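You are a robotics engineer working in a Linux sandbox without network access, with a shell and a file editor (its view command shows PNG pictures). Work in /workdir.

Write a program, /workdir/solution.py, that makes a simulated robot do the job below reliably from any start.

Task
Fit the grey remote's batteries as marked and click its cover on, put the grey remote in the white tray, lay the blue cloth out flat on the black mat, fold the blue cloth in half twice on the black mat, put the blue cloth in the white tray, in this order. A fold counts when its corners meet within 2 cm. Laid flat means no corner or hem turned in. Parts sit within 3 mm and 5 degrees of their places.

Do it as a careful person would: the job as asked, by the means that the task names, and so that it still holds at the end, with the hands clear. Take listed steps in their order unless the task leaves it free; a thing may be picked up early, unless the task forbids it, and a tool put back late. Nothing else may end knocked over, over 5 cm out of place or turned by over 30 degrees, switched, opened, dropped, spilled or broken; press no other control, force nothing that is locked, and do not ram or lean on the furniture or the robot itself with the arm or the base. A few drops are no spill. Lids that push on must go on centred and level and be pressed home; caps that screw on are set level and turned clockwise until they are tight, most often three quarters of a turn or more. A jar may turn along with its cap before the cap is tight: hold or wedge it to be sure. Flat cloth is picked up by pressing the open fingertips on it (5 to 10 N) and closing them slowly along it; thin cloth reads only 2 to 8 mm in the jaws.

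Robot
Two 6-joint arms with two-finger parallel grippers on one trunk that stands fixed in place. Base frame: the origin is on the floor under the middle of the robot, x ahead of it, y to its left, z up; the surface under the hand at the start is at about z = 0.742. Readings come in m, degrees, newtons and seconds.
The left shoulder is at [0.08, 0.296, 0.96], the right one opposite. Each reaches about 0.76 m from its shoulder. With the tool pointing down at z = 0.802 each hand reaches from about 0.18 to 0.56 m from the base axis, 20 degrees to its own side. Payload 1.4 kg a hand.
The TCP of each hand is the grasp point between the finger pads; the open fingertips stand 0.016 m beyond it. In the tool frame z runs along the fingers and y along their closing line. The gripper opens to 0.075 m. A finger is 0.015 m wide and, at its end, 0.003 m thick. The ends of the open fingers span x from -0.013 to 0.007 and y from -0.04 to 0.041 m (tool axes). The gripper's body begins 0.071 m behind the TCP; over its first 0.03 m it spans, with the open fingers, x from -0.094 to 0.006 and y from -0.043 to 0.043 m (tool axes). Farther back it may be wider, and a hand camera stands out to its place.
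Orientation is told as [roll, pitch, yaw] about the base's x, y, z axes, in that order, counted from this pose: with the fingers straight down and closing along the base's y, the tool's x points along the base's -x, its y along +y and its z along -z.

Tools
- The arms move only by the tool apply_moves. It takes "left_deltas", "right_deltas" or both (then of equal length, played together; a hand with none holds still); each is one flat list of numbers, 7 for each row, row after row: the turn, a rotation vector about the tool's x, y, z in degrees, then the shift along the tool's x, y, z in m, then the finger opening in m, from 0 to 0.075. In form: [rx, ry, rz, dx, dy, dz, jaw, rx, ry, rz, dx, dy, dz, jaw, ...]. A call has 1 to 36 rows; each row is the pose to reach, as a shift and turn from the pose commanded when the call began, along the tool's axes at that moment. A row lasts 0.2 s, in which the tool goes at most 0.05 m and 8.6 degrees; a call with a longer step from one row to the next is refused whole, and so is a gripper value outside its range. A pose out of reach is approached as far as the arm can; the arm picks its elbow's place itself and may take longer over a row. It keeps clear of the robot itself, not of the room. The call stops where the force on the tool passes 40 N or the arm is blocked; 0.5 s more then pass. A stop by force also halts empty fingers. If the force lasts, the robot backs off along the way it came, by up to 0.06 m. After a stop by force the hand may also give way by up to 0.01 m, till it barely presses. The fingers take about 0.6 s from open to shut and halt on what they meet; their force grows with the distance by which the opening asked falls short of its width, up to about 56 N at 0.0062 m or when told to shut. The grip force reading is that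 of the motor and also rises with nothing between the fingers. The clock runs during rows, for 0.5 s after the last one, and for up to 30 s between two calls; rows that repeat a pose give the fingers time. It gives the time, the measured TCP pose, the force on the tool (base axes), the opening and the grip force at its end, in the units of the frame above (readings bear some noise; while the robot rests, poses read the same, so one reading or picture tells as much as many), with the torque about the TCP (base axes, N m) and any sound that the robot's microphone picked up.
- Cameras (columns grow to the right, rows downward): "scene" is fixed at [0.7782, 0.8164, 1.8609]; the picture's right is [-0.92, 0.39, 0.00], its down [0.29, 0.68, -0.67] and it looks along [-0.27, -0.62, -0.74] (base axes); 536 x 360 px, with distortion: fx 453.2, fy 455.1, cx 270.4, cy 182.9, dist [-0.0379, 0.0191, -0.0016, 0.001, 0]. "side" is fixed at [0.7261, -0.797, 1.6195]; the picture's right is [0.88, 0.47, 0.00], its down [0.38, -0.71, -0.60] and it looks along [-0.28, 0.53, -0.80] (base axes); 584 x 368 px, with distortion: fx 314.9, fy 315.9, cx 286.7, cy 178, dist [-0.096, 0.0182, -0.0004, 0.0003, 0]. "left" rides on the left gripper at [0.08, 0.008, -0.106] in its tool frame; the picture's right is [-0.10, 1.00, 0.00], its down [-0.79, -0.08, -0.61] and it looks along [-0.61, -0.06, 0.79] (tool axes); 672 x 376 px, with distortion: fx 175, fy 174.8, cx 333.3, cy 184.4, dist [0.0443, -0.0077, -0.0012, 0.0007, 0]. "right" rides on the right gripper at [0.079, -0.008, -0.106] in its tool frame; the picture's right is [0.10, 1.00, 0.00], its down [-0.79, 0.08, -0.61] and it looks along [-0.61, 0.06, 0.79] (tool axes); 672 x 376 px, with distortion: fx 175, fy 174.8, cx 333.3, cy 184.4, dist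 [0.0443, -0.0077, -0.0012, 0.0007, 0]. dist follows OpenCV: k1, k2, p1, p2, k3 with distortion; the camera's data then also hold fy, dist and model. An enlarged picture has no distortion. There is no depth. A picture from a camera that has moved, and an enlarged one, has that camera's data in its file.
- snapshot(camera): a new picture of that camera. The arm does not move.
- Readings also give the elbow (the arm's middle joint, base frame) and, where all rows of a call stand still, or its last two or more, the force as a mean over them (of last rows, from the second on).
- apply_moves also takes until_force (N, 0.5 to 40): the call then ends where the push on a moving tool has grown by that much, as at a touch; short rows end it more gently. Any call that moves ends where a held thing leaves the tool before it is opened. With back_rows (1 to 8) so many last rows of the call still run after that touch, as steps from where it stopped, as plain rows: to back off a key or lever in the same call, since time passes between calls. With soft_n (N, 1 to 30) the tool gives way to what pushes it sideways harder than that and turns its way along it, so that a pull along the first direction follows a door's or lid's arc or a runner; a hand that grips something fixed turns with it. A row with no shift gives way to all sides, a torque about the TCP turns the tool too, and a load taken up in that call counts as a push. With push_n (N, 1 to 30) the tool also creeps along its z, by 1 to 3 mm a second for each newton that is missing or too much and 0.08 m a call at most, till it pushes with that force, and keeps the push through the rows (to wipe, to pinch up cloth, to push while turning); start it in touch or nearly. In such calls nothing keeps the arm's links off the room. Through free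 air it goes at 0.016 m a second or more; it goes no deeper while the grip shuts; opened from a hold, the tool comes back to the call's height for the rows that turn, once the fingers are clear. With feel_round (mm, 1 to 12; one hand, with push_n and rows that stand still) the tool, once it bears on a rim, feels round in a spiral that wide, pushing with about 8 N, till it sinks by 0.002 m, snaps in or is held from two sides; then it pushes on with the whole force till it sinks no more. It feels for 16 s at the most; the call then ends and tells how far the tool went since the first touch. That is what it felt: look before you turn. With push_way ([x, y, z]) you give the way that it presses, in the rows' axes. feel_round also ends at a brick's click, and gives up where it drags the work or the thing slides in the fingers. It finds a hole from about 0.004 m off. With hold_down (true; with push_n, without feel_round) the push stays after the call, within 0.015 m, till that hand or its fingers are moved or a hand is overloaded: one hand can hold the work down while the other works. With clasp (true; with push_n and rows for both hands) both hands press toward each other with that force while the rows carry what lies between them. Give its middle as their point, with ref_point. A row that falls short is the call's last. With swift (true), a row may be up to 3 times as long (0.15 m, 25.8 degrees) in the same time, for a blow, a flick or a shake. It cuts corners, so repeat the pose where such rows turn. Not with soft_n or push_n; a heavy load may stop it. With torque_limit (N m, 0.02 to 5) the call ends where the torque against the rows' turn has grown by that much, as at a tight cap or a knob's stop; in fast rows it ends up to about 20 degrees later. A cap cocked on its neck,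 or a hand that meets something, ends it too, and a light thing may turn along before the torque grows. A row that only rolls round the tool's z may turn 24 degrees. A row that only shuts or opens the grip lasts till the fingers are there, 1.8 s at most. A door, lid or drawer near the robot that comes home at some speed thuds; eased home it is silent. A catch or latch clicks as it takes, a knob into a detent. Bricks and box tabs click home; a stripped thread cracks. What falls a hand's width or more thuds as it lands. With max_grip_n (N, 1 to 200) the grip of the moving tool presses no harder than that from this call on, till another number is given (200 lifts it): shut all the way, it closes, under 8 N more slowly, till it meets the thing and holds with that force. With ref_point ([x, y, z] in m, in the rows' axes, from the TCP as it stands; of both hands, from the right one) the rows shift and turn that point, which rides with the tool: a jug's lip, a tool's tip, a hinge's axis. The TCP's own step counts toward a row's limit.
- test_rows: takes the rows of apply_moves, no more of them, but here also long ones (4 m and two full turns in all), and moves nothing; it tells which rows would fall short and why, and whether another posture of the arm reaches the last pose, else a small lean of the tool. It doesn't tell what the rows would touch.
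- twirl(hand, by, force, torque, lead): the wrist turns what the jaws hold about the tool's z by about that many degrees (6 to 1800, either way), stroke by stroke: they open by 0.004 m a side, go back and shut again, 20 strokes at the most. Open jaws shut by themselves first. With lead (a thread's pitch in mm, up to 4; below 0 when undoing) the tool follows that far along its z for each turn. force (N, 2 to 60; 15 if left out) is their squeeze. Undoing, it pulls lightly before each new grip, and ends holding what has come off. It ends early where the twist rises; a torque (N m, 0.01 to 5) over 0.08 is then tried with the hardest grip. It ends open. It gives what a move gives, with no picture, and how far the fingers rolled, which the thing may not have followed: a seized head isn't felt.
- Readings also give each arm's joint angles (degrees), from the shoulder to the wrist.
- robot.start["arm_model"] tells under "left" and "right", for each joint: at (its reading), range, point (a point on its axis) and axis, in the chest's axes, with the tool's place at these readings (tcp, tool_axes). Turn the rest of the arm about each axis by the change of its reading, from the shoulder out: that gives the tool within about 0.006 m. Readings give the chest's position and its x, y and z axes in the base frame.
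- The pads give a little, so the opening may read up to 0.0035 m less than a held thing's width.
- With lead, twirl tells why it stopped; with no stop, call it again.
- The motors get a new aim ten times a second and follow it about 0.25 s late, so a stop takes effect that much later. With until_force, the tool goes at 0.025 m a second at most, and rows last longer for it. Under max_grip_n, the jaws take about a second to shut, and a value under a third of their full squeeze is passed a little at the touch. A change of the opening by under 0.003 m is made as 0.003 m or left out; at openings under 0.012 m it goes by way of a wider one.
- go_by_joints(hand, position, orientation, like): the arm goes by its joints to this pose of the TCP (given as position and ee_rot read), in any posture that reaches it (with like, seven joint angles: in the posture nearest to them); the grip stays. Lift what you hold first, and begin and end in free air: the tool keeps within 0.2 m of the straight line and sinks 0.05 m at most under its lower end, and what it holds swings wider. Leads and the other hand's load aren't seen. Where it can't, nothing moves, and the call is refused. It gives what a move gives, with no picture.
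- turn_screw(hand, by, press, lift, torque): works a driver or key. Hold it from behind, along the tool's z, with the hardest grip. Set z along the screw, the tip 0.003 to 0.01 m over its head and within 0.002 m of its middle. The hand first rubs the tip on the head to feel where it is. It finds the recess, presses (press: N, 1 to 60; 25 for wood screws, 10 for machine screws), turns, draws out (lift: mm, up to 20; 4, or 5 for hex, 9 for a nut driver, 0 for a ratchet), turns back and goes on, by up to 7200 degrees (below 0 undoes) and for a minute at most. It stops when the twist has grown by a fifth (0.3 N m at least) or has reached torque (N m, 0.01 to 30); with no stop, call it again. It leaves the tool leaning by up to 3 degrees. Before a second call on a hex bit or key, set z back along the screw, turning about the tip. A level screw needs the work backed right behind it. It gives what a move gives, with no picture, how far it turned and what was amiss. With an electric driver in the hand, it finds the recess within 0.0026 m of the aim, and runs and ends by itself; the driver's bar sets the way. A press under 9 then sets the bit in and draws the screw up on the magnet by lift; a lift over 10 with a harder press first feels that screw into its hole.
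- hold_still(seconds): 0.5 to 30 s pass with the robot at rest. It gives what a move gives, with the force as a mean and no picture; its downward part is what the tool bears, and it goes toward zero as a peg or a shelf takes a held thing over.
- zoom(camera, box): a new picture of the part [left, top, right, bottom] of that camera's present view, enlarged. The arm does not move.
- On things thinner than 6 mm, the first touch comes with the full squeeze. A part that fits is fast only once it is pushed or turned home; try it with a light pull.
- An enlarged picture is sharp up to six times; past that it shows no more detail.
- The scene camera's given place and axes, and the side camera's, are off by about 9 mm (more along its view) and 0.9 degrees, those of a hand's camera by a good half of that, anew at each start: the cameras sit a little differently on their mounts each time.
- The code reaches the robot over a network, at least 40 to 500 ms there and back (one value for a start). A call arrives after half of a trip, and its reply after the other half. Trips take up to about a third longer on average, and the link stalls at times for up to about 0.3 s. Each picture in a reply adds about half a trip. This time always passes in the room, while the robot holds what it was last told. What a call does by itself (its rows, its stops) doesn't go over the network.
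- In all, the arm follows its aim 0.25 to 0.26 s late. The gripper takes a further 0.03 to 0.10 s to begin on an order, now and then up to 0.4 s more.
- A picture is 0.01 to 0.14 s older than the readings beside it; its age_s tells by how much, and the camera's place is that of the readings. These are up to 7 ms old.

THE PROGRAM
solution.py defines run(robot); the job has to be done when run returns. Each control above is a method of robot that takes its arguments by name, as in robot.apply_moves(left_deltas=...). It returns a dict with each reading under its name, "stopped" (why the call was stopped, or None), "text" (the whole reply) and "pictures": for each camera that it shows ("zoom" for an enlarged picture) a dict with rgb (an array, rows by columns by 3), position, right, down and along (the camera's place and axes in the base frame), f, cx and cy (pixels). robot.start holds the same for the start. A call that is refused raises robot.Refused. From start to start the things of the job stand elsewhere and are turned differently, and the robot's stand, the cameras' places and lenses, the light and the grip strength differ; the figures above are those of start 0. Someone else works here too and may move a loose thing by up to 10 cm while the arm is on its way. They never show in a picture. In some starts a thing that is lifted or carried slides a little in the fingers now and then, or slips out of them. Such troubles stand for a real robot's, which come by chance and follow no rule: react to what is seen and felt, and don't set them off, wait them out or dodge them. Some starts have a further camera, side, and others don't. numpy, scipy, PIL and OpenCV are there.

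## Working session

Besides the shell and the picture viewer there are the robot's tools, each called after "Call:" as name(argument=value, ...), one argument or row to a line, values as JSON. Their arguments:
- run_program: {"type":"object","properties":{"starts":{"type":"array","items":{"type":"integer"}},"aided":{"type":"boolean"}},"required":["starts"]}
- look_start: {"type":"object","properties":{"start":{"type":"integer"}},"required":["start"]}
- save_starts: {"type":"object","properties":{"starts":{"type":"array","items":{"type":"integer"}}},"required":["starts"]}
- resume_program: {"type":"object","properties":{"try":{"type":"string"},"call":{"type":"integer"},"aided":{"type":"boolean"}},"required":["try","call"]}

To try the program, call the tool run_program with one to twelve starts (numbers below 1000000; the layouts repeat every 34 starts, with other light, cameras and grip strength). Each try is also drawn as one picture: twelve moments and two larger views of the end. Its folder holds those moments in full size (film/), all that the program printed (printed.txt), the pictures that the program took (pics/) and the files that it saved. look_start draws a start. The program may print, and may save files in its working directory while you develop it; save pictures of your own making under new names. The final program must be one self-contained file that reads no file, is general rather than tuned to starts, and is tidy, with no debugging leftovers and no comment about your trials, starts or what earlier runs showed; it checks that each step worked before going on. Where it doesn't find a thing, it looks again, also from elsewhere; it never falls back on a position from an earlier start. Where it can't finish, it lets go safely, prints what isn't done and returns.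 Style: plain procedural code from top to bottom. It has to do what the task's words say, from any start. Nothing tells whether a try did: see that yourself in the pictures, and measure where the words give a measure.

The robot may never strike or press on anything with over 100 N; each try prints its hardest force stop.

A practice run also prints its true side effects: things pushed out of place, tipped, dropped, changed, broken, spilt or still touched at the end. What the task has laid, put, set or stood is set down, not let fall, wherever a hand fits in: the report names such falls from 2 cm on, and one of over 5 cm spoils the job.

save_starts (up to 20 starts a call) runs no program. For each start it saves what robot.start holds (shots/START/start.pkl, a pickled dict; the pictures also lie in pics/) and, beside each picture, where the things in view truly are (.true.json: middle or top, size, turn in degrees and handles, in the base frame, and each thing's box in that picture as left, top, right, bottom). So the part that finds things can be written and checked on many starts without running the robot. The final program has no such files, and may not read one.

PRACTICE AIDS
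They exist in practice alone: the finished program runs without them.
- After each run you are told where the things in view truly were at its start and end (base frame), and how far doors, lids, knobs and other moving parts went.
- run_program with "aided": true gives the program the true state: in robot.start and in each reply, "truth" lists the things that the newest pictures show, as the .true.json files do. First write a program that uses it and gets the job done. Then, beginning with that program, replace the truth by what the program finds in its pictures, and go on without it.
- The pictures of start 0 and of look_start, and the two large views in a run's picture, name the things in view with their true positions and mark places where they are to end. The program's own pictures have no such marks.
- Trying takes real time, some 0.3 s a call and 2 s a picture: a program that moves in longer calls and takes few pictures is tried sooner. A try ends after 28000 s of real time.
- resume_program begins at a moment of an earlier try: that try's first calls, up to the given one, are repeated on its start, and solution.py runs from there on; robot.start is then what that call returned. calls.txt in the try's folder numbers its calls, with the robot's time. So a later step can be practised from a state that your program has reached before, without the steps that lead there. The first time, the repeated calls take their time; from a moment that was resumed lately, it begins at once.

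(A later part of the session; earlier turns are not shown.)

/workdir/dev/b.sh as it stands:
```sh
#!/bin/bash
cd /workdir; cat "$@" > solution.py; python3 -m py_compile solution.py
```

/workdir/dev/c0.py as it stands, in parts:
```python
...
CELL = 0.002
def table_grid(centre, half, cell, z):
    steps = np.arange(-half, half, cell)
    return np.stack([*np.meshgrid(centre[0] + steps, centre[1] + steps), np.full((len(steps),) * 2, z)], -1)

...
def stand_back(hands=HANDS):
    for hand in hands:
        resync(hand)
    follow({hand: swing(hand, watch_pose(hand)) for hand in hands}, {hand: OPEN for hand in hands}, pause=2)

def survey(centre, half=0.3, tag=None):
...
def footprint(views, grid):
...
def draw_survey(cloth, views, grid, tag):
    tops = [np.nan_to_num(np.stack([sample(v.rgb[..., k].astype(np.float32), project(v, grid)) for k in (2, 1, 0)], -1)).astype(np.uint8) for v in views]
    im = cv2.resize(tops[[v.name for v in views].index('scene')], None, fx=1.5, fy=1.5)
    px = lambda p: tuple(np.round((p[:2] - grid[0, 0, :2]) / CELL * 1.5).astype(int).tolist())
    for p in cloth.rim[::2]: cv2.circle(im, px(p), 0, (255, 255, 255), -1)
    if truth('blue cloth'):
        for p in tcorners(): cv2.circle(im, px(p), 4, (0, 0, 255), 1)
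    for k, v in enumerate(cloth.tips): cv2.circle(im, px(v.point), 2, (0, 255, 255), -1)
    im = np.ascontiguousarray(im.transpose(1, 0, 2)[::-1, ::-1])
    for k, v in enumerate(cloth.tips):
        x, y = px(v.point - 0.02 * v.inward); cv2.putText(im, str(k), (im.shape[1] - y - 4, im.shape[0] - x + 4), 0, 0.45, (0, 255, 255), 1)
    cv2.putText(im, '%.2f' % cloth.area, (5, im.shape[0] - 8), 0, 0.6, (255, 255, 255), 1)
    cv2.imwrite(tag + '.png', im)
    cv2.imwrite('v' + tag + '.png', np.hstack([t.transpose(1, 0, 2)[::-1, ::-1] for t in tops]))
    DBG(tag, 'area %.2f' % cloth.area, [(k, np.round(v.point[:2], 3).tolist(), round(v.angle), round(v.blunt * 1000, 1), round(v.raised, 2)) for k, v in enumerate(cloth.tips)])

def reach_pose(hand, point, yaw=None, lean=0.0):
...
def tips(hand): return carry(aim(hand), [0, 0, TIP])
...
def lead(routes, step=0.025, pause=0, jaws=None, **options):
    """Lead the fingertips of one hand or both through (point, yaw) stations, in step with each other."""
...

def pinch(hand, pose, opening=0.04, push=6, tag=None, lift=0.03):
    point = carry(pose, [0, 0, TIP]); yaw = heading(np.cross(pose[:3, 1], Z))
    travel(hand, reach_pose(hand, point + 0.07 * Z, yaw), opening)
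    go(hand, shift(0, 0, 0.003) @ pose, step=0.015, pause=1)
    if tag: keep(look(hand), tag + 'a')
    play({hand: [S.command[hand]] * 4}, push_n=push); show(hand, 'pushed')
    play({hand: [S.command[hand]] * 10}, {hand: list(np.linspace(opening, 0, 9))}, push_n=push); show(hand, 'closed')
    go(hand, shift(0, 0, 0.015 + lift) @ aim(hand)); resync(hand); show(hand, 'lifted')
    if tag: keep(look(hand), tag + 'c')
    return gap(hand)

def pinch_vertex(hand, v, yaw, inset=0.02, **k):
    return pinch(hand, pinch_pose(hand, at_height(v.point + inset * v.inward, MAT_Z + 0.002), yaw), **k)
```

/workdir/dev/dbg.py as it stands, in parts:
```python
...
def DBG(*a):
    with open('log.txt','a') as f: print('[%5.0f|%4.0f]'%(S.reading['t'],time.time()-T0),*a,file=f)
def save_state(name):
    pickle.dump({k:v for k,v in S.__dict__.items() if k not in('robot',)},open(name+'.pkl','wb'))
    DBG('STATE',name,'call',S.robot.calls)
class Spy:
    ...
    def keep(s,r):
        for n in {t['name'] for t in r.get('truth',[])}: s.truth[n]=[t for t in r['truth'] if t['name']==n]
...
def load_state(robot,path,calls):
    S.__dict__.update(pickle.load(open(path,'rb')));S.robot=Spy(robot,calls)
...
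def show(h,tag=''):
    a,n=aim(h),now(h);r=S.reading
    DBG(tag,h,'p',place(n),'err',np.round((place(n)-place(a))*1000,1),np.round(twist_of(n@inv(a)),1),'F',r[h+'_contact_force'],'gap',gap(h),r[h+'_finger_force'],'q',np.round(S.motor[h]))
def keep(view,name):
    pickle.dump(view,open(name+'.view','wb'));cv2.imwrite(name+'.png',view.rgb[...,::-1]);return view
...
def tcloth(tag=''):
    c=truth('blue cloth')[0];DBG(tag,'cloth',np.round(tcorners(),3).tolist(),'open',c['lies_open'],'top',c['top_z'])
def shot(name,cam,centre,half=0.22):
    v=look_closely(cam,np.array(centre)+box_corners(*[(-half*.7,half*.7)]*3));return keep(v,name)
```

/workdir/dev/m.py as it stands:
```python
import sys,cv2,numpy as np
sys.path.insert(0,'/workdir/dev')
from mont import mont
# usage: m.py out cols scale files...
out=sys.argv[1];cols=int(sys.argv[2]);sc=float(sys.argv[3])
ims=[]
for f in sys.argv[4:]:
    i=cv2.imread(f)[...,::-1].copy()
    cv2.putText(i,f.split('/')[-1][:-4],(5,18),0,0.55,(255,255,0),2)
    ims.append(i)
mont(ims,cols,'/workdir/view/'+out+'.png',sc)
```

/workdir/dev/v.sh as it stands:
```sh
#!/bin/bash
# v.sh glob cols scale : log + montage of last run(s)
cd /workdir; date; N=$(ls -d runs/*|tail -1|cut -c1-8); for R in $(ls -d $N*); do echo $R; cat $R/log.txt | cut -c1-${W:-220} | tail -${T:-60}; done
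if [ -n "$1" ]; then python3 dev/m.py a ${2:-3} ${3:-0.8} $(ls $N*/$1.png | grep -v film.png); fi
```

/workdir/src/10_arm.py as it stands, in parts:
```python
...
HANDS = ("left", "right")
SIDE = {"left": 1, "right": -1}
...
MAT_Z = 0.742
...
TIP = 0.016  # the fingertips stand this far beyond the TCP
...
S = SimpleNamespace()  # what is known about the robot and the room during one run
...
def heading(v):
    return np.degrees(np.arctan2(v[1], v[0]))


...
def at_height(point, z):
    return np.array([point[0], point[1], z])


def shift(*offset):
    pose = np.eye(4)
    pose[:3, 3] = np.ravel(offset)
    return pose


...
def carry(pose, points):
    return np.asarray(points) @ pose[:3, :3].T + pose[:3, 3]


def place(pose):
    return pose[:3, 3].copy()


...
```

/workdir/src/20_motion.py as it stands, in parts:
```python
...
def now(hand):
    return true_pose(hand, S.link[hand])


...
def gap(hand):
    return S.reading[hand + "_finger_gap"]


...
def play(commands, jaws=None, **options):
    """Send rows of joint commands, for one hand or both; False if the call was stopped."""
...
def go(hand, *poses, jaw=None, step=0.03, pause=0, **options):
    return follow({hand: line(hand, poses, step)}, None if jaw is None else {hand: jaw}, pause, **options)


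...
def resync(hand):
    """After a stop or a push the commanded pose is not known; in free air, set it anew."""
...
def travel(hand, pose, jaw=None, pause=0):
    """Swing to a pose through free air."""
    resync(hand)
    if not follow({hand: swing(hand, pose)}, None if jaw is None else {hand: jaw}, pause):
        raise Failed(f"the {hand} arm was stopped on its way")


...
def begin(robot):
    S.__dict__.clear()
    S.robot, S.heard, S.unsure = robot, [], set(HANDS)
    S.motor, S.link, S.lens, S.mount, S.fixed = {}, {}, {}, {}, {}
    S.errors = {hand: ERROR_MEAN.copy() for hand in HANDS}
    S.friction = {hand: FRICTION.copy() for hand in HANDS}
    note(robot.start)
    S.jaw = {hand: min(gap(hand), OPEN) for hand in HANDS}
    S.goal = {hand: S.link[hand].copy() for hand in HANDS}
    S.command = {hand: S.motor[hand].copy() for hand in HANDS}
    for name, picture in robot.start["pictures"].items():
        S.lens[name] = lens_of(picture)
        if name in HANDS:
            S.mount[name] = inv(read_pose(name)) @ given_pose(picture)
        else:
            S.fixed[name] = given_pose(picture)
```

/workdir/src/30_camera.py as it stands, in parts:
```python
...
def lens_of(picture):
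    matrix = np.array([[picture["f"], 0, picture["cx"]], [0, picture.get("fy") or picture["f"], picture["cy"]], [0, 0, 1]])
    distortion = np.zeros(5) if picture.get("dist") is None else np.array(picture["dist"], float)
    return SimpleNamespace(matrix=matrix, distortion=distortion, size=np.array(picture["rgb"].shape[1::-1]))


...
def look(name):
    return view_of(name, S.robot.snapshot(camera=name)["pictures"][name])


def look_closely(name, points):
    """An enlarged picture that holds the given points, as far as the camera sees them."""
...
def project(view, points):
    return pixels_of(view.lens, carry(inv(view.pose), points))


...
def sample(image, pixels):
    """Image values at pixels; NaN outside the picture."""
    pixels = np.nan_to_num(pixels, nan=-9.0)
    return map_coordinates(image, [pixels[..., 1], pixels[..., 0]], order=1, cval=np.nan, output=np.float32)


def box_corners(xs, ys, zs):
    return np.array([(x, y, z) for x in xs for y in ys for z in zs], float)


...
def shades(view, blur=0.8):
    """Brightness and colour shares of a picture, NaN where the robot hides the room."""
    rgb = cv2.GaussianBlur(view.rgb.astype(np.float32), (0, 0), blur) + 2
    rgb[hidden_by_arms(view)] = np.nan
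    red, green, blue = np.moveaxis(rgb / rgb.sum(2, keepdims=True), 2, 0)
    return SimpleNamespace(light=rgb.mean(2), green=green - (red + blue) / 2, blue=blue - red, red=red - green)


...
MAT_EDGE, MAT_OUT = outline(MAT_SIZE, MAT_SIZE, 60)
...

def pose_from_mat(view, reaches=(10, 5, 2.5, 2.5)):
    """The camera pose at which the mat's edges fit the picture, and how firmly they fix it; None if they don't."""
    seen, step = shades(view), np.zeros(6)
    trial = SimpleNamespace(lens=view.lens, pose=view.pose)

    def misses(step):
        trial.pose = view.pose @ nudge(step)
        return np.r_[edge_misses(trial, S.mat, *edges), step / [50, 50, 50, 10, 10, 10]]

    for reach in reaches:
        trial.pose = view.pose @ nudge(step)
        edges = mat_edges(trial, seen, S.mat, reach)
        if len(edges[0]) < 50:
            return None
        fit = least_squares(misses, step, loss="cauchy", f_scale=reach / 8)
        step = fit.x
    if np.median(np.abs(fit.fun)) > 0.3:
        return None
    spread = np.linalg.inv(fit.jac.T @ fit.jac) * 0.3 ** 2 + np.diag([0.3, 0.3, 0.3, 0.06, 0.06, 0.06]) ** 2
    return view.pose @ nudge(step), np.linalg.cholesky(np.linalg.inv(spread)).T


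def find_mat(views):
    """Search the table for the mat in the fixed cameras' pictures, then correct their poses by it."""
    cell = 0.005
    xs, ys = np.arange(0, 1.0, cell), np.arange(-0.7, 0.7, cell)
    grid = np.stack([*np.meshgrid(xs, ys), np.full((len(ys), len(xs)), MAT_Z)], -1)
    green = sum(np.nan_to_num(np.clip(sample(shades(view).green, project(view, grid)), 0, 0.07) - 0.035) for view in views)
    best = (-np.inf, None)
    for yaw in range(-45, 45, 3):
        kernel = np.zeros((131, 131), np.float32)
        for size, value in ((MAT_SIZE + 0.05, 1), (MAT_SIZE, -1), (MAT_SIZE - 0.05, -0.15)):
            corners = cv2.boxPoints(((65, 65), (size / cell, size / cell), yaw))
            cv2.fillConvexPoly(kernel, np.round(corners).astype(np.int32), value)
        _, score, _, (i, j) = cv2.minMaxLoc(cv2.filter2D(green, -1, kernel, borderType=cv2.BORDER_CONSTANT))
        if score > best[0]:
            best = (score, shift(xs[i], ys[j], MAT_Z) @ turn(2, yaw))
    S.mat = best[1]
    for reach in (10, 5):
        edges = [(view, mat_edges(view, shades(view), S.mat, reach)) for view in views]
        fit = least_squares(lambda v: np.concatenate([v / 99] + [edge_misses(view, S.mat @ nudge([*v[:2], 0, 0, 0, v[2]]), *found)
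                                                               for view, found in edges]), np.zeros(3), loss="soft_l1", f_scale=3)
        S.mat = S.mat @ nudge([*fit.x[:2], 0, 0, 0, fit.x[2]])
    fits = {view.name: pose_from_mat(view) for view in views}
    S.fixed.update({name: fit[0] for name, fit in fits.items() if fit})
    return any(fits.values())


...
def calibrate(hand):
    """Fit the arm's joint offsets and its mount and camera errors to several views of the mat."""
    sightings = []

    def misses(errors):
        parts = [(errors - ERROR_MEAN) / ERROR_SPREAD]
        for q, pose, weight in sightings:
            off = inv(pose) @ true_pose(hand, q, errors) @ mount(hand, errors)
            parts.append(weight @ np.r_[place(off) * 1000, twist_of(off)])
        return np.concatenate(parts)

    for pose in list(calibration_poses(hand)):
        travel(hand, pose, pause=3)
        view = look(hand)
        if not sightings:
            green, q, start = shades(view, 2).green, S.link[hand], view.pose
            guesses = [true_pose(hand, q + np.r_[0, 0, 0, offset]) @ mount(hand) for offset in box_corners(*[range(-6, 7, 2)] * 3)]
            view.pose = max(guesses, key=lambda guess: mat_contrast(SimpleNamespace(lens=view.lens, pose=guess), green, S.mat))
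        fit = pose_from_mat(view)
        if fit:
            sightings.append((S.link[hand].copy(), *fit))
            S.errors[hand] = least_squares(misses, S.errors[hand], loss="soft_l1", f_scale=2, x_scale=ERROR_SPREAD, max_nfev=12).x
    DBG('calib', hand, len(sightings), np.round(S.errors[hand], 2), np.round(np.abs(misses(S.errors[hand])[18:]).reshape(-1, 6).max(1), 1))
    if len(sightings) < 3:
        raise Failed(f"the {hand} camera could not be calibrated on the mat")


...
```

Call:
resume_program(
  try="runs/011_start1",
  call=59,
  aided=true,
)

```text
start 1: the program ran to its end; ended at 132 s after 9 calls; force stops 0; side effects: none; picture: runs/012_start1/film.png
truly, at the start (base frame, m): grey remote middle [0.362, 0.299, 0.751], turned -94.0 degrees; red battery middle [0.269, 0.489, 0.747], turned 28.0 degrees; red battery middle [0.223, 0.281, 0.747], turned -67.0 degrees; battery cover middle [0.288, 0.243, 0.746], turned -81.0 degrees; white tray top [0.485, -0.418, 0.744], turned -67.0 degrees; blue cloth middle [0.549, 0.351, 0.757], its own corners [[0.447, 0.368, 0.741], [0.49, 0.269, 0.741], [0.627, 0.377, 0.741], [0.498, 0.445, 0.747]], 30% lying open; black mat top [0.436, -0.03, 0.742], turned -90.0 degrees; battery rest middle [0.269, 0.35, 0.745], turned -90.0 degrees
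truly, at the end (base frame, m): grey remote middle [0.362, 0.299, 0.751], turned -94.0 degrees; red battery middle [0.269, 0.489, 0.747], turned 28.0 degrees; red battery middle [0.223, 0.281, 0.747], turned -67.0 degrees; battery cover middle [0.288, 0.243, 0.746], turned -81.0 degrees; white tray top [0.485, -0.418, 0.744], turned -67.0 degrees; blue cloth middle [0.465, -0.047, 0.754], its own corners [[0.498, 0.11, 0.743], [0.448, -0.044, 0.743], [0.428, -0.238, 0.754], [0.442, -0.025, 0.743]], 40% lying open; black mat top [0.436, -0.03, 0.742], turned -90.0 degrees; battery rest middle [0.269, 0.35, 0.745], turned -90.0 degrees; white tray middle [0.485, -0.418, 0.752], turned -67.0 degrees
```

```bash
cd /workdir; W=600 dev/v.sh '*s1' 2 1
```

```text
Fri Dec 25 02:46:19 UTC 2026
runs/012_start1
[  132| 136] s1 area 0.06 [(0, [0.525, -0.067], 54, np.float64(1.6), np.float64(0.63)), (1, [0.551, -0.016], 102, np.float64(5.4), np.float64(0.68)), (2, [0.519, 0.019], 130, np.float64(3.1), np.float64(0.61)), (3, [0.431, 0.052], 84, np.float64(3.8), np.float64(0.39)), (4, [0.408, 0.024], 142, np.float64(0.9), np.float64(0.36)), (5, [0.417, -0.01], 82, np.float64(3.7), np.float64(0.68)), (6, [0.43, -0.033], 16, np.float64(29.0), np.float64(0.82)), (7, [0.474, -0.009], 32, np.float64(8.5), np.float64(0.85))]
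[  132| 136]  cloth [[0.5, 0.092, 0.743], [0.449, -0.062, 0.743], [0.429, -0.255, 0.754], [0.444, -0.043, 0.743]] open 0.4 top 0.777
[  132| 136] STATE kite call 68
```

View /workdir/view/a.png

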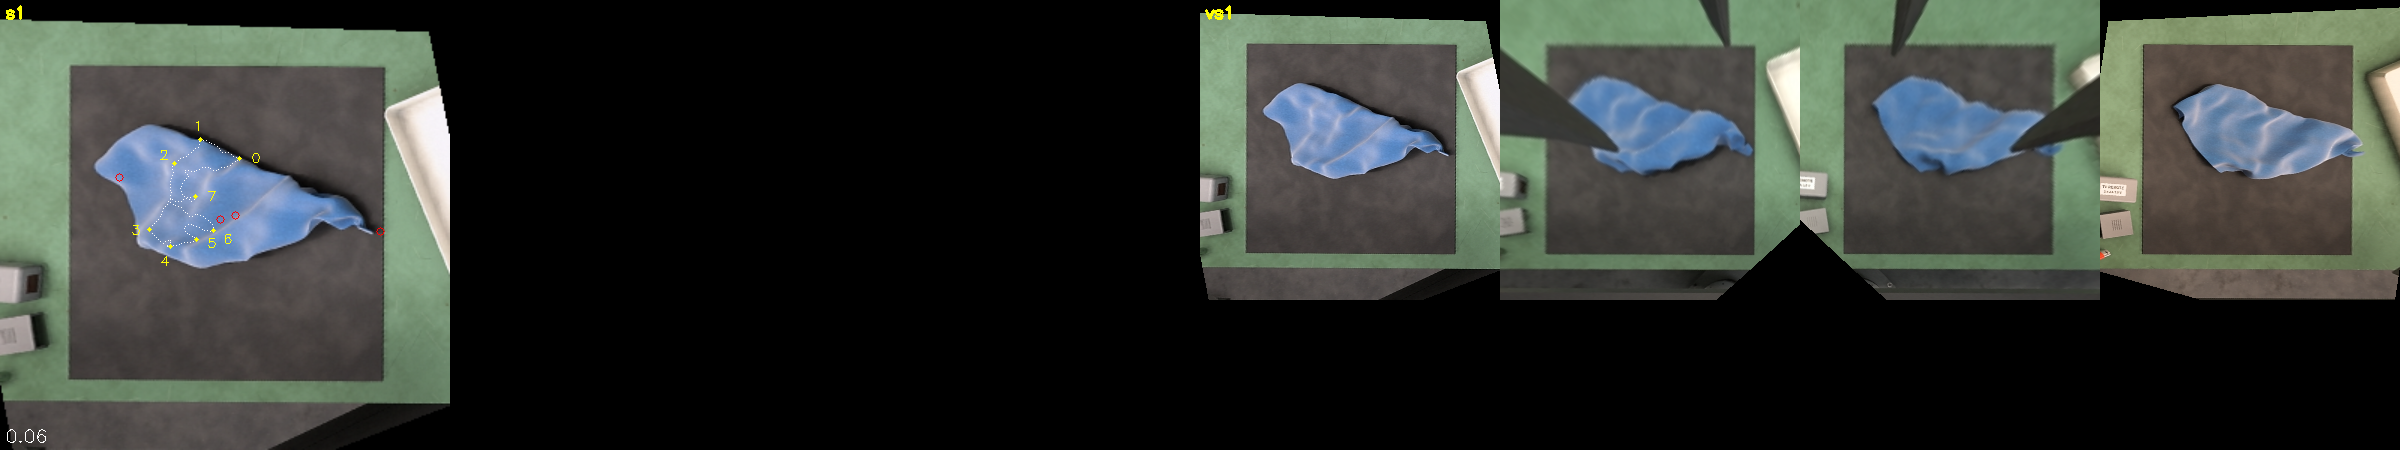

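```bash
cd /workdir; cat > dev/off.py <<'EOF'
import sys,glob,pickle,os
os.chdir('/workdir')
def load(*pats):
    g={}
    src=''.join(open(f).read() for p in pats for f in sorted(glob.glob(p)))
    exec(compile(src,'all','exec'),g); g['DBG']=print
    return g
EOF
cat > dev/t.py <<'EOF'
from off import *
g=load('src/[123]*.py','dev/dbg.py','dev/c0.py');globals().update(g)
S.__dict__.update(pickle.load(open('runs/012_start1/kite.pkl','rb')))
views,c,half,tc=pickle.load(open('runs/012_start1/s1.sv','rb'))
grid=table_grid(c,half,CELL,MAT_Z)
ims=[]
for v in views:
    px=project(v,carry(S.mat,MAT_EDGE*0.93));rgb=np.nanmedian(np.stack([sample(v.rgb[...,k].astype(np.float32),px) for k in range(3)],-1),0)
    px=project(v,carry(S.mat,MAT_EDGE*1.07));gr=np.nanmedian(np.stack([sample(v.rgb[...,k].astype(np.float32),px) for k in range(3)],-1),0)
    print(v.name,rgb,gr)
    v.rgb=v.rgb*(rgb.mean()/rgb)
    b=sample(shades(v,0.6).blue,project(v,grid))
    ims.append(cv2.applyColorMap(np.clip(np.nan_to_num(b,nan=-.1)*640+64,0,255).astype(np.uint8),cv2.COLORMAP_JET).transpose(1,0,2)[::-1,::-1])
cv2.imwrite('view/a.png',np.hstack(ims))
EOF
OMP_NUM_THREADS=1 python3 dev/t.py
```

```text
scene [82.8673 77.0977 75.4081] [128.0616 157.3203 124.8912]
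right [73.6395 71.1304 67.726 ] [111.376  141.6671 109.8602]
left [72.0962 69.9419 65.9958] [110.4369 141.7263 107.1235]
side [86.9377 75.1098 66.6882] [132.3727 151.6841 109.2715]
```

View /workdir/view/a.png

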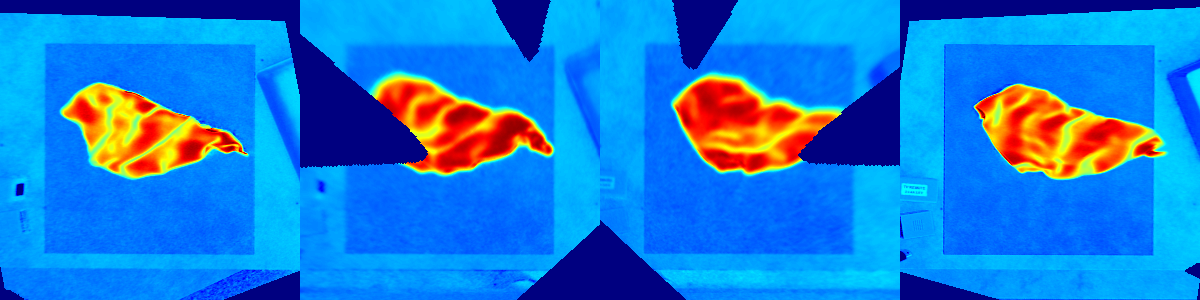

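```bash
cd /workdir; python3 - <<'EOF'
p='src/30_camera.py';s=open(p).read()
s=s.replace("""    rgb = cv2.GaussianBlur(view.rgb.astype(np.float32), (0, 0), blur) + 2
""","""    rgb = cv2.GaussianBlur(view.rgb.astype(np.float32), (0, 0), blur) / S.tint[view.name] + 2
""")
s=s.replace("""    return SimpleNamespace(light=rgb.mean(2), green=green - (red + blue) / 2, blue=blue - red, red=red - green)
""","""    greenness = green - (red + blue) / 2
    return SimpleNamespace(light=rgb.mean(2), green=greenness, blue=blue - red - 0.35 * greenness, red=red - green)
""")
s=s.replace("""def pose_from_mat(view,""","""def learn_tint(view):
    \"\"\"The mat is grey, so its colour in a picture is the camera's colour cast.\"\"\"
    pixels = project(view, carry(S.mat, MAT_EDGE * 0.9))
    colour = np.array([np.nanmedian(sample(view.rgb[..., k], pixels)) for k in range(3)], np.float32)
    S.tint[view.name] = colour / colour.mean()


def pose_from_mat(view,""")
s=s.replace("""    S.fixed.update({name: fit[0] for name, fit in fits.items() if fit})
""","""    for view in views:
        learn_tint(view)
    S.fixed.update({name: fit[0] for name, fit in fits.items() if fit})
""")
s=s.replace("""        if fit:
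            sightings.append""","""        if fit:
            view.pose = fit[0]
            learn_tint(view)
            sightings.append""")
open(p,'w').write(s)
p='src/20_motion.py';s=open(p).read()
s=s.replace("S.motor, S.link, S.lens, S.mount, S.fixed = {}, {}, {}, {}, {}","S.motor, S.link, S.lens, S.mount, S.fixed, S.tint = {}, {}, {}, {}, {}, {}")
s=s.replace("        S.lens[name] = lens_of(picture)\n","        S.lens[name], S.tint[name] = lens_of(picture), np.ones(3, np.float32)\n")
open(p,'w').write(s)
p='dev/c0.py';s=open(p).read()
s=s.replace("0.11","0.075").replace("round(v.blunt * 1000, 1), round(v.raised, 2)","round(float(v.blunt) * 1000, 1), round(float(v.raised), 2)")
open(p,'w').write(s)
EOF
cat > dev/t.py <<'EOF'
from off import *
g=load('src/[123]*.py','dev/dbg.py','dev/c0.py');globals().update(g)
S.__dict__.update(pickle.load(open('runs/012_start1/kite.pkl','rb')))
views,c,half,tc=pickle.load(open('runs/012_start1/s1.sv','rb'))
S.tint={};g['truth']=lambda n:None
for v in views: learn_tint(v)
grid=table_grid(c,half,CELL,MAT_Z)
cl=footprint(views,grid);os.chdir('view');draw_survey(cl,views,grid,'a')
pickle.dump({k:v for k,v in S.__dict__.items()},open('../runs/012_start1/kite.pkl','wb'))
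EOF
OMP_NUM_THREADS=1 python3 dev/t.py
```

```text
a area 0.37 [(0, [0.453, -0.227], 163, 0.4, 0.57), (1, [0.472, -0.205], 149, 2.2, 0.53), (2, [0.564, 0.028], 129, 1.6, 0.58), (3, [0.523, 0.102], 85, 2.9, 0.56), (4, [0.391, 0.008], 134, 4.8, 0.25), (5, [0.387, -0.044], 154, 6.6, 0.26), (6, [0.398, -0.092], 160, 5.9, 0.44), (7, [0.422, -0.157], 162, 9.0, 0.56), (8, [0.426, -0.242], 39, 2.9, 0.43)]
```

View /workdir/view/a.png

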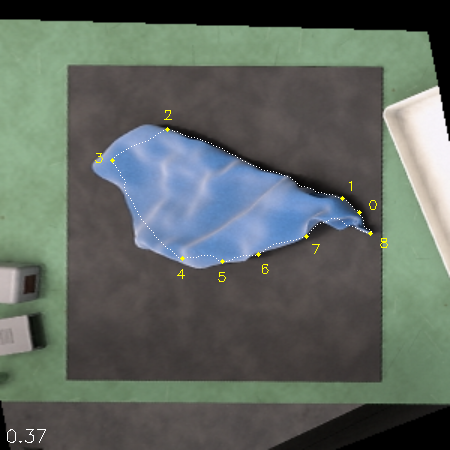

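```bash
cd /workdir; cat >> dev/c0.py <<'EOF'

def pair(x, z, half, y=None, yaws=(None, None)):
    y = S.mat[1, 3] if y is None else y
    return {hand: (np.array([x, y + SIDE[hand] * half, z]), yaw) for hand, yaw in zip(HANDS, yaws)}

def lead_pair(*stations, **options):
    return lead({hand: [station[hand] for station in stations] for hand in HANDS}, **options)

def span(): return np.linalg.norm(carry(now('left'), [0, 0, TIP]) - carry(now('right'), [0, 0, TIP]))
EOF
cat > dev/e7.py <<'EOF'
@guard
def run(robot):
    load_state(robot,'/workdir/runs/012_start1/kite.pkl',68); look('scene')
    m=place(S.mat);c=survey(m)
    A=min(c.tips,key=lambda v:v.point[1]);P=min(c.tips,key=lambda v:np.linalg.norm(v.point[:2]-[.39,.008]))
    pinch_vertex('right',A,60);pinch_vertex('left',P,-45)
    d=span()/2
    lead_pair(pair(0.42,0.9,d,yaws=(-45,45)),pair(0.45,1.08,d,yaws=(-45,45)),pause=3)
    shot('a1','scene',at_height(m,0.95),0.3)
    for k in range(10):
        d+=0.005
        ok=lead_pair(pair(0.45,1.08,d,yaws=(-45,45)),pause=3)
        DBG('stretch',round(2*d,3),round(span(),3),S.reading['left_contact_force'],S.reading['right_contact_force'],gap('left'),gap('right'))
        if 2*d-span()>0.02 or not ok: break
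    shot('a2','scene',at_height(m,0.95),0.3);shot('a3','side',at_height(m,0.95),0.3);tcloth()
    d=span()/2-0.005
    lead_pair(pair(0.62,1.08,d,yaws=(-45,45)),pair(0.62,1.04,d),pair(0.36,0.79,d),pair(0.28,0.752,d),pause=1)
    shot('a4','scene',m,0.3)
    play({h:[S.command[h]]*3 for h in HANDS},{h:0.04 for h in HANDS})
    lead_pair(pair(0.27,0.84,d+0.02));stand_back();survey(m,tag='a5');tcloth();save_state('two')
EOF
dev/b.sh src/[123]*.py dev/dbg.py dev/c0.py dev/e7.py
```

```text
(no output)
```

Call:
resume_program(
  try="runs/012_start1",
  call=68,
  aided=true,
)

```text
start 1: the program ran to its end; ended at 180 s after 37 calls; force stops 0; side effects: none; picture: runs/013_start1/film.png
truly, at the start (base frame, m): grey remote middle [0.362, 0.299, 0.751], turned -94.0 degrees; red battery middle [0.269, 0.489, 0.747], turned 28.0 degrees; red battery middle [0.223, 0.281, 0.747], turned -67.0 degrees; battery cover middle [0.288, 0.243, 0.746], turned -81.0 degrees; white tray top [0.485, -0.418, 0.744], turned -67.0 degrees; blue cloth middle [0.549, 0.351, 0.757], its own corners [[0.447, 0.368, 0.741], [0.49, 0.269, 0.741], [0.627, 0.377, 0.741], [0.498, 0.445, 0.747]], 30% lying open; black mat top [0.436, -0.03, 0.742], turned -90.0 degrees; battery rest middle [0.269, 0.35, 0.745], turned -90.0 degrees
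truly, at the end (base frame, m): grey remote middle [0.362, 0.299, 0.751], turned -94.0 degrees; red battery middle [0.269, 0.489, 0.747], turned 28.0 degrees; red battery middle [0.223, 0.281, 0.747], turned -67.0 degrees; battery cover middle [0.288, 0.243, 0.746], turned -81.0 degrees; white tray top [0.485, -0.418, 0.744], turned -67.0 degrees; blue cloth middle [0.362, -0.007, 0.746], its own corners [[0.425, 0.15, 0.743], [0.36, 0.068, 0.743], [0.262, -0.204, 0.747], [0.547, -0.085, 0.753]], 77% lying open; black mat top [0.436, -0.03, 0.742], turned -90.0 degrees; battery rest middle [0.269, 0.35, 0.745], turned -90.0 degrees; white tray middle [0.485, -0.418, 0.752], turned -67.0 degrees
```

```bash
cd /workdir; W=400 dev/v.sh 'a*' 3 0.8
```

```text
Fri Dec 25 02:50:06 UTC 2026
runs/013_start1
[  138|  29] pushed right p [ 0.4372 -0.2282  0.7598] err [0. 0. 0.] [-0.  0. -0.] F [-1.4, 0.0, 6.5] gap 0.04 0.0 q [ 18.  47.  91.  44.  90. -47.]
[  141|  36] closed right p [ 0.439  -0.2331  0.7599] err [0. 0. 0.] [0. 0. 0.] F [-1.3, -0.4, 8.0] gap 0.002 56.3 q [ 18.  47.  91.  43.  91. -47.]
[  143|  40] lifted right p [ 0.4421 -0.23    0.8051] err [3.1 3.1 0.1] [ 1.  -0.2  0. ] F [1.0, 0.2, -0.9] gap 0.002 56.1 q [ 18.  42.  87.  51.  90. -47.]
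[  149|  52] pushed left p [0.4091 0.0092 0.7605] err [0. 0. 0.] [-0. -0. -0.] F [-0.4, 0.7, 4.8] gap 0.04 0.1 q [ 38.  62.  61.  59.  88. -12.]
[  149|  63]    >> call 83 ['stopped in row 8 (left hand): the held thing left the tool; the commanded pose is now the measured one']
[  152|  63] closed left p [0.4045 0.0064 0.7609] err [0. 0. 0.] [-0.  0.  0.] F [0.4, -1.3, 2.5] gap 0.0059 0.0 q [ 39.  62.  61.  60.  87. -12.]
[  154|  68] lifted left p [0.4061 0.0044 0.8076] err [ 1.6 -2.   1.6] [-0.4 -0.5 -0. ] F [-0.6, 0.4, -0.8] gap 0.0022 56.1 q [ 39.  58.  57.  66.  87. -12.]
[  159|  83] stretch 0.248 0.242 [0.8, -1.1, 0.2] [6.2, 4.1, 3.2] 0.0022 0.002
[  161|  85] stretch 0.258 0.253 [6.9, -3.7, 4.2] [5.4, 3.3, 4.4] 0.0022 0.002
[  162|  88] stretch 0.268 0.263 [-7.1, 2.3, -5.6] [5.4, 2.6, 2.9] 0.0022 0.002
[  163|  91] stretch 0.278 0.267 [5.4, -3.8, 3.4] [-0.7, 3.2, -3.0] 0.0022 0.002
[  165|  94] stretch 0.288 0.273 [4.7, -5.4, 3.7] [-0.5, 2.4, -3.3] 0.0022 0.002
[  166|  97] stretch 0.298 0.278 [6.2, -5.3, 4.5] [4.8, 5.2, 3.7] 0.0022 0.002
[  168| 100] stretch 0.308 0.281 [5.8, -7.5, 4.7] [5.0, 5.9, 3.7] 0.0022 0.002
[  168| 102]  cloth [[0.47, 0.069, 0.923], [0.444, 0.032, 0.987], [0.434, -0.21, 1.044], [0.488, -0.056, 0.832]] open 0.14 top 1.095
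[  180| 137] a5 area 0.82 [(0, [0.547, -0.101], 95, 3.9, 0.39), (1, [0.426, 0.145], 110, 2.9, 0.61), (2, [0.378, 0.147], 163, 6.7, 0.51), (3, [0.268, 0.094], 140, 5.7, 0.24), (4, [0.252, -0.179], 125, 2.2, 0.1), (5, [0.262, -0.217], 95, 1.7, 0.13)]
[  180| 137]  cloth [[0.427, 0.133, 0.743], [0.362, 0.051, 0.743], [0.263, -0.221, 0.747], [0.548, -0.103, 0.753]] open 0.77 top 0.769
[  180| 137] STATE two call 105
```

View /workdir/view/a.png

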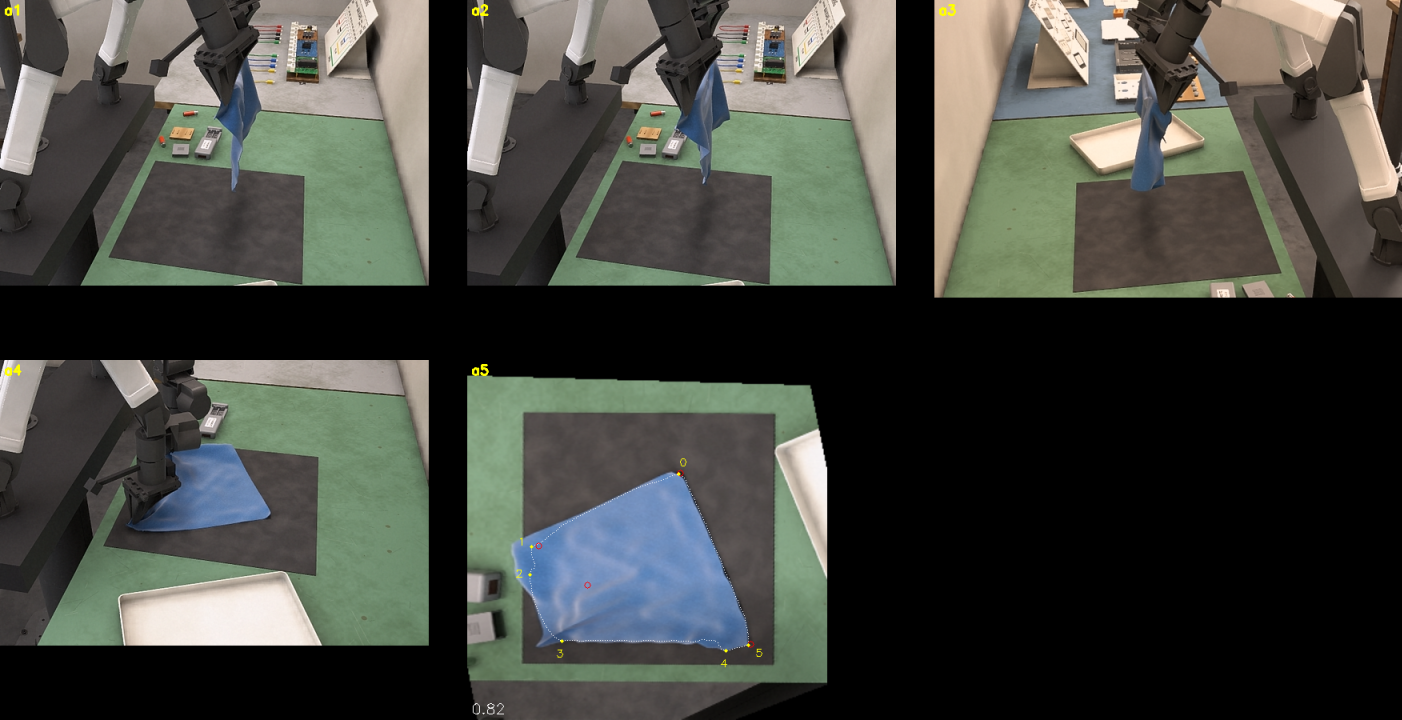

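```bash
cd /workdir; python3 - <<'EOF'
p='dev/c0.py';s=open(p).read()
s=s.replace("""    play({hand: [S.command[hand]] * 10}, {hand: list(np.linspace(opening, 0, 9))}, push_n=push); show(hand, 'closed')
""","""    for _ in range(3):
        steps = list(np.linspace(gap(hand), 0, int(gap(hand) / 0.005) + 2)[1:])
        if play({hand: [S.command[hand]] * (len(steps) + 2)}, {hand: steps}, push_n=push): break
    show(hand, 'closed')
""")
open(p,'w').write(s)
EOF
cat > dev/e7.py <<'EOF'
def near(c,p): return min(c.tips,key=lambda v:np.linalg.norm(v.point[:2]-p))
@guard
def run(robot):
    load_state(robot,'/workdir/runs/013_start1/two.pkl',105); look('scene')
    m=place(S.mat);c=survey(m)
    D=near(c,[.547,-.1]);C=near(c,[.426,.145])
    pinch_vertex('right',D,20);pinch_vertex('left',C,-20)
    d=span()/2
    lead_pair(pair(0.46,0.9,d,yaws=(-30,30)),pair(0.5,1.09,0.135),pause=3)
    DBG(span());tcloth()
    shot('a1','scene',at_height(m,0.95),0.3)
    d=0.133
    lead_pair(pair(0.64,1.08,d),pair(0.64,1.04,d),pair(0.37,0.79,d),pair(0.29,0.752,d),pause=1)
    shot('a2','scene',m,0.3)
    play({h:[S.command[h]]*3 for h in HANDS},{h:0.04 for h in HANDS})
    lead_pair(pair(0.28,0.84,d+0.02));stand_back();c=survey(m,tag='a3');tcloth();save_state('flat')
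    L,R=near(c,[.7,.2]),near(c,[.7,-.3]);l,r=near(c,[.2,.2]),near(c,[.2,-.3])
    pinch_vertex('right',R,20,lift=0.01);pinch_vertex('left',L,-20,lift=0.01)
    routes={}
    for h,a,b in(('left',L,l),('right',R,r)):
        p,q=a.point+.02*a.inward,b.point+.02*b.inward
        routes[h]=[(at_height(p+(q-p)*f,MAT_Z+z),None) for f,z in((.1,.05),(.3,.09),(.5,.1),(.7,.08),(.9,.04),(1,.014))]
    lead(routes,pause=2);shot('a4','scene',m,0.3);tcloth()
    play({h:[S.command[h]]*3 for h in HANDS},{h:0.04 for h in HANDS})
    lead({h:[(tips(h)+.08*Z,None)] for h in HANDS});stand_back();c=survey(m,tag='a5');tcloth();save_state('half')
    shot('a6','scene',c.middle,0.2)
EOF
dev/b.sh src/[123]*.py dev/dbg.py dev/c0.py dev/e7.py
```

```text
(no output)
```

Call:
resume_program(
  try="runs/013_start1",
  call=105,
  aided=true,
)

```text
start 1: the program ran to its end; ended at 248 s after 40 calls; force stops 0; side effects: hb cloth is still touched; picture: runs/014_start1/film.png
truly, at the start (base frame, m): grey remote middle [0.362, 0.299, 0.751], turned -94.0 degrees; red battery middle [0.269, 0.489, 0.747], turned 28.0 degrees; red battery middle [0.223, 0.281, 0.747], turned -67.0 degrees; battery cover middle [0.288, 0.243, 0.746], turned -81.0 degrees; white tray top [0.485, -0.418, 0.744], turned -67.0 degrees; blue cloth middle [0.549, 0.351, 0.757], its own corners [[0.447, 0.368, 0.741], [0.49, 0.269, 0.741], [0.627, 0.377, 0.741], [0.498, 0.445, 0.747]], 30% lying open; black mat top [0.436, -0.03, 0.742], turned -90.0 degrees; battery rest middle [0.269, 0.35, 0.745], turned -90.0 degrees
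truly, at the end (base frame, m): grey remote middle [0.362, 0.299, 0.751], turned -94.0 degrees; red battery middle [0.269, 0.489, 0.747], turned 28.0 degrees; red battery middle [0.223, 0.281, 0.747], turned -67.0 degrees; battery cover middle [0.288, 0.243, 0.746], turned -81.0 degrees; white tray top [0.485, -0.418, 0.744], turned -67.0 degrees; blue cloth middle [0.452, -0.172, 0.756], its own corners [[0.53, -0.225, 0.766], [0.485, -0.102, 0.761], [0.498, -0.205, 0.766], [0.339, -0.17, 0.779]], 30% lying open; black mat top [0.436, -0.03, 0.742], turned -90.0 degrees; white tray middle [0.485, -0.418, 0.752], turned -67.0 degrees
```

```bash
cd /workdir; W=400 dev/v.sh 'a*' 3 0.8
```

```text
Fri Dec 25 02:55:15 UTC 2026
runs/014_start1
[  187| 112] pushed right p [ 0.5152 -0.1008  0.7596] err [0. 0. 0.] [ 0.  0. -0.] F [-5.1, -4.1, 7.1] gap 0.04 0.1 q [25. 72. 40. 61. 89. -1.]
[  190| 119] closed right p [ 0.512  -0.0919  0.7594] err [0. 0. 0.] [-0. -0. -0.] F [3.5, 1.9, 8.4] gap 0.0023 55.7 q [26. 73. 39. 62. 88. -1.]
[  192| 122] lifted right p [ 0.5147 -0.0909  0.8031] err [ 2.6  1.  -1.3] [-0.3 -0.6  0. ] F [1.8, 0.2, -1.7] gap 0.0022 55.9 q [26. 72. 31. 70. 88. -1.]
[  197| 134] pushed left p [0.4129 0.1272 0.7593] err [0. 0. 0.] [ 0.  0. -0.] F [-0.8, 0.8, 6.4] gap 0.04 0.0 q [22. 49. 87. 46. 88.  6.]
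[  197| 141]    >> call 120 ['stopped in row 8 (left hand): the held thing left the tool; the commanded pose is now the measured one']
[  203| 148] closed left p [0.4145 0.1316 0.7594] err [0. 0. 0.] [ 0.  0. -0.] F [-0.9, 0.7, 7.7] gap 0.0 42.9 q [22. 49. 87. 46. 90.  6.]
[  205| 153] lifted left p [0.4183 0.1297 0.8041] err [ 3.8 -1.9 -0.3] [-0.3 -0.6 -0. ] F [0.5, -0.8, -2.3] gap 0.0 42.9 q [22. 45. 84. 53. 90.  6.]
[  209| 162] 0.2669178417807413
[  209| 162]  cloth [[0.556, -0.097, 0.821], [0.404, -0.057, 0.745], [0.545, -0.202, 0.84], [0.529, -0.174, 1.091]] open 0.19 top 1.103
[  221| 194] a3 area 0.33 [(0, [0.535, -0.256], 111, 6.0, 0.41), (1, [0.495, -0.082], 110, 3.3, 0.54), (2, [0.46, -0.097], 114, 3.1, 0.61), (3, [0.267, -0.195], 43, 9.6, 0.47), (4, [0.467, -0.273], 133, 0.9, 0.58)]
[  221| 194]  cloth [[0.536, -0.26, 0.743], [0.455, -0.098, 0.752], [0.497, -0.226, 0.759], [0.312, -0.17, 0.778]] open 0.35 top 0.79
[  221| 194] STATE flat call 134
[  227| 200] pushed right p [ 0.519  -0.2383  0.7607] err [0. 0. 0.] [0. 0. 0.] F [6.1, 2.1, 8.8] gap 0.04 0.0 q [ 10.  73.  39.  71.  90. -10.]
[  235| 216] closed right p [ 0.5192 -0.2363  0.7603] err [0. 0. 0.] [-0.  0. -0.] F [-4.0, -2.1, 8.0] gap 0.0031 19.4 q [ 10.  74.  38.  71.  89. -10.]
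[  237| 219] lifted right p [ 0.5186 -0.2363  0.781 ] err [-0.6 -0.1 -4.3] [-0.   0.3 -0. ] F [-0.5, -0.3, -2.2] gap 0.0029 17.2 q [ 10.  73.  36.  75.  89. -10.]
[  243| 233] pushed left p [ 0.4905 -0.1043  0.7634] err [0. 0. 0.] [ 0. -0.  0.] F [-4.2, 3.2, 5.0] gap 0.04 0.1 q [42. 83. 18. 59. 94. 18.]
[  243| 239]    >> call 144 ['left hand out of reach, approached as far as the arm can: row 3 (row 3: the arm is stretched; short by 0.0 m and 0.0 degrees)']
[  248| 246] closed left p [ 0.4937 -0.1135  0.767 ] err [0. 0. 0.] [0. 0. 0.] F [-2.1, -0.1, 7.2] gap 0.0032 55.9 q [42. 85. 14. 59. 94. 18.]
[  248| 246] Traceback (most recent call last):
  File "solution.py", line 714, in run
    try: f(robot)
         ~^^^^^^^
  File "solution.py", line 881, in run
    pinch_vertex('right',R,20,lift=0.01);pinch_vertex('left',L,-20,lift=0.01)
                                         ~~~~~~~~~~~~^^^^^^^^^^^^^^^^^^^^^^^^
  File "solution.py", line 854, in pinch_vertex
    return pinch(hand, pinch_pose(hand, at_height(v.point + inset * v.inward, MAT_Z + 0.002), yaw), **k)
  File "solution.py", line 849, in pinch
    go(hand, shift(0, 0, 0.015 + lift) @ aim(hand)); resync(hand); show(hand, 'lifted')
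    ~~^^^^^^^^^^^^^^^^^^^^^^^^^^^^^^^^^^^^^^^^^^^^^
  File "solution.py", line 314, in go
    return follow({hand: line(hand, poses, step)}, None if jaw is None else {hand: jaw}, pause, **options)
                         ~~~~^^^^^^^^^^^^^^^^^^^
  File "solution.py", line 252, in line
    return track(hand, path)
  File "solution.py", line 257, in track
    raise Failed(f"the {hand} hand cannot reach {np.round(place(poses[-1]), 3)}")
<run_path>.Failed: the left hand cannot reach [ 0.494 -0.114  0.792]
```

View /workdir/view/a.png

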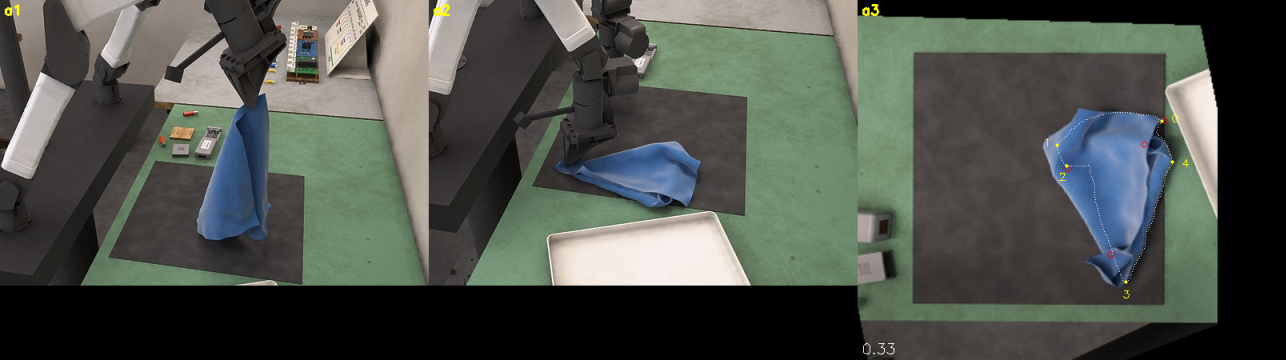

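```bash
cd /workdir; python3 - <<'EOF'
p='dev/c0.py';s=open(p).read()
a=s.index('def pinch(hand');b=s.index('def pinch_vertex')
s=s[:a]+'''def peek(hand, tag):
    if tag: keep(look_closely(hand, carry(now(hand), box_corners((-0.045, 0.03), (-0.05, 0.05), (TIP,)))), tag)

def pinch(hand, pose, opening=0.04, push=6, tag=None, lift=0.03, rate=0.005):
    point = carry(pose, [0, 0, TIP]); yaw = heading(np.cross(pose[:3, 1], Z))
    off = lambda t: DBG(t, hand, np.round((carry(now(hand), [0, 0, TIP]) - point) * 1000, 1), gap(hand), S.reading[hand + '_finger_force'], S.reading[hand + '_contact_force'], np.round(S.motor[hand]))
    travel(hand, reach_pose(hand, point + 0.06 * Z, yaw), opening)
    go(hand, shift(0, 0, -0.004) @ pose, step=0.01, pause=1); off('touch'); peek(hand, tag and tag + 'a')
    play({hand: [S.command[hand]] * 4}, push_n=push); off('pushed')
    for _ in range(3):
        steps = list(np.linspace(gap(hand), 0, int(gap(hand) / rate) + 2)[1:])
        if play({hand: [S.command[hand]] * (len(steps) + 2)}, {hand: steps}, push_n=push): break
    off('closed'); peek(hand, tag and tag + 'b')
    lead({hand: [(tips(hand) + (0.015 + lift) * Z, None)]}); resync(hand); off('lifted'); peek(hand, tag and tag + 'c')
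    return gap(hand)

'''+s[b:]
open(p,'w').write(s)
EOF
cat > dev/e7.py <<'EOF'
def near(c,p): return min(c.tips,key=lambda v:np.linalg.norm(v.point[:2]-p))
@guard
def run(robot):
    load_state(robot,'/workdir/runs/013_start1/two.pkl',105); look('scene')
    m=place(S.mat);c=survey(m)
    for k in range(3):
        D=near(c,[.547,-.1]);C=near(c,[.426,.145])
        if pinch_vertex('left',C,-20,tag='p%d'%k)>0.001: break
        stand_back();c=survey(m)
    pinch_vertex('right',D,20,tag='q')
    d=span()/2
    lead_pair(pair(0.46,0.9,d,yaws=(-30,30)),pair(0.5,1.09,0.135),pause=3)
    DBG(span());tcloth()
    d=0.133
    lead_pair(pair(0.64,1.08,d),pair(0.64,1.04,d),pair(0.37,0.79,d),pair(0.29,0.752,d),pause=1)
    play({h:[S.command[h]]*3 for h in HANDS},{h:0.04 for h in HANDS})
    lead_pair(pair(0.28,0.84,d+0.02));stand_back();c=survey(m,tag='r3');tcloth();save_state('flat')
EOF
dev/b.sh src/[123]*.py dev/dbg.py dev/c0.py dev/e7.py
```

```text
(no output)
```

Call:
resume_program(
  try="runs/013_start1",
  call=105,
  aided=true,
)

```text
start 1: the program ran to its end; ended at 256 s after 61 calls; force stops 0; side effects: none; picture: runs/015_start1/film.png
truly, at the start (base frame, m): grey remote middle [0.362, 0.299, 0.751], turned -94.0 degrees; red battery middle [0.269, 0.489, 0.747], turned 28.0 degrees; red battery middle [0.223, 0.281, 0.747], turned -67.0 degrees; battery cover middle [0.288, 0.243, 0.746], turned -81.0 degrees; white tray top [0.485, -0.418, 0.744], turned -67.0 degrees; blue cloth middle [0.549, 0.351, 0.757], its own corners [[0.447, 0.368, 0.741], [0.49, 0.269, 0.741], [0.627, 0.377, 0.741], [0.498, 0.445, 0.747]], 30% lying open; black mat top [0.436, -0.03, 0.742], turned -90.0 degrees; battery rest middle [0.269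, 0.35, 0.745], turned -90.0 degrees
truly, at the end (base frame, m): grey remote middle [0.362, 0.299, 0.751], turned -94.0 degrees; red battery middle [0.269, 0.489, 0.747], turned 28.0 degrees; red battery middle [0.223, 0.281, 0.747], turned -67.0 degrees; battery cover middle [0.288, 0.243, 0.746], turned -81.0 degrees; white tray top [0.485, -0.418, 0.744], turned -67.0 degrees; blue cloth middle [0.372, -0.021, 0.746], its own corners [[0.299, 0.092, 0.744], [0.507, 0.128, 0.743], [0.511, -0.187, 0.743], [0.323, -0.159, 0.749]], 76% lying open; black mat top [0.436, -0.03, 0.742], turned -90.0 degrees; battery rest middle [0.269, 0.35, 0.745], turned -90.0 degrees; white tray middle [0.485, -0.418, 0.752], turned -67.0 degrees
```

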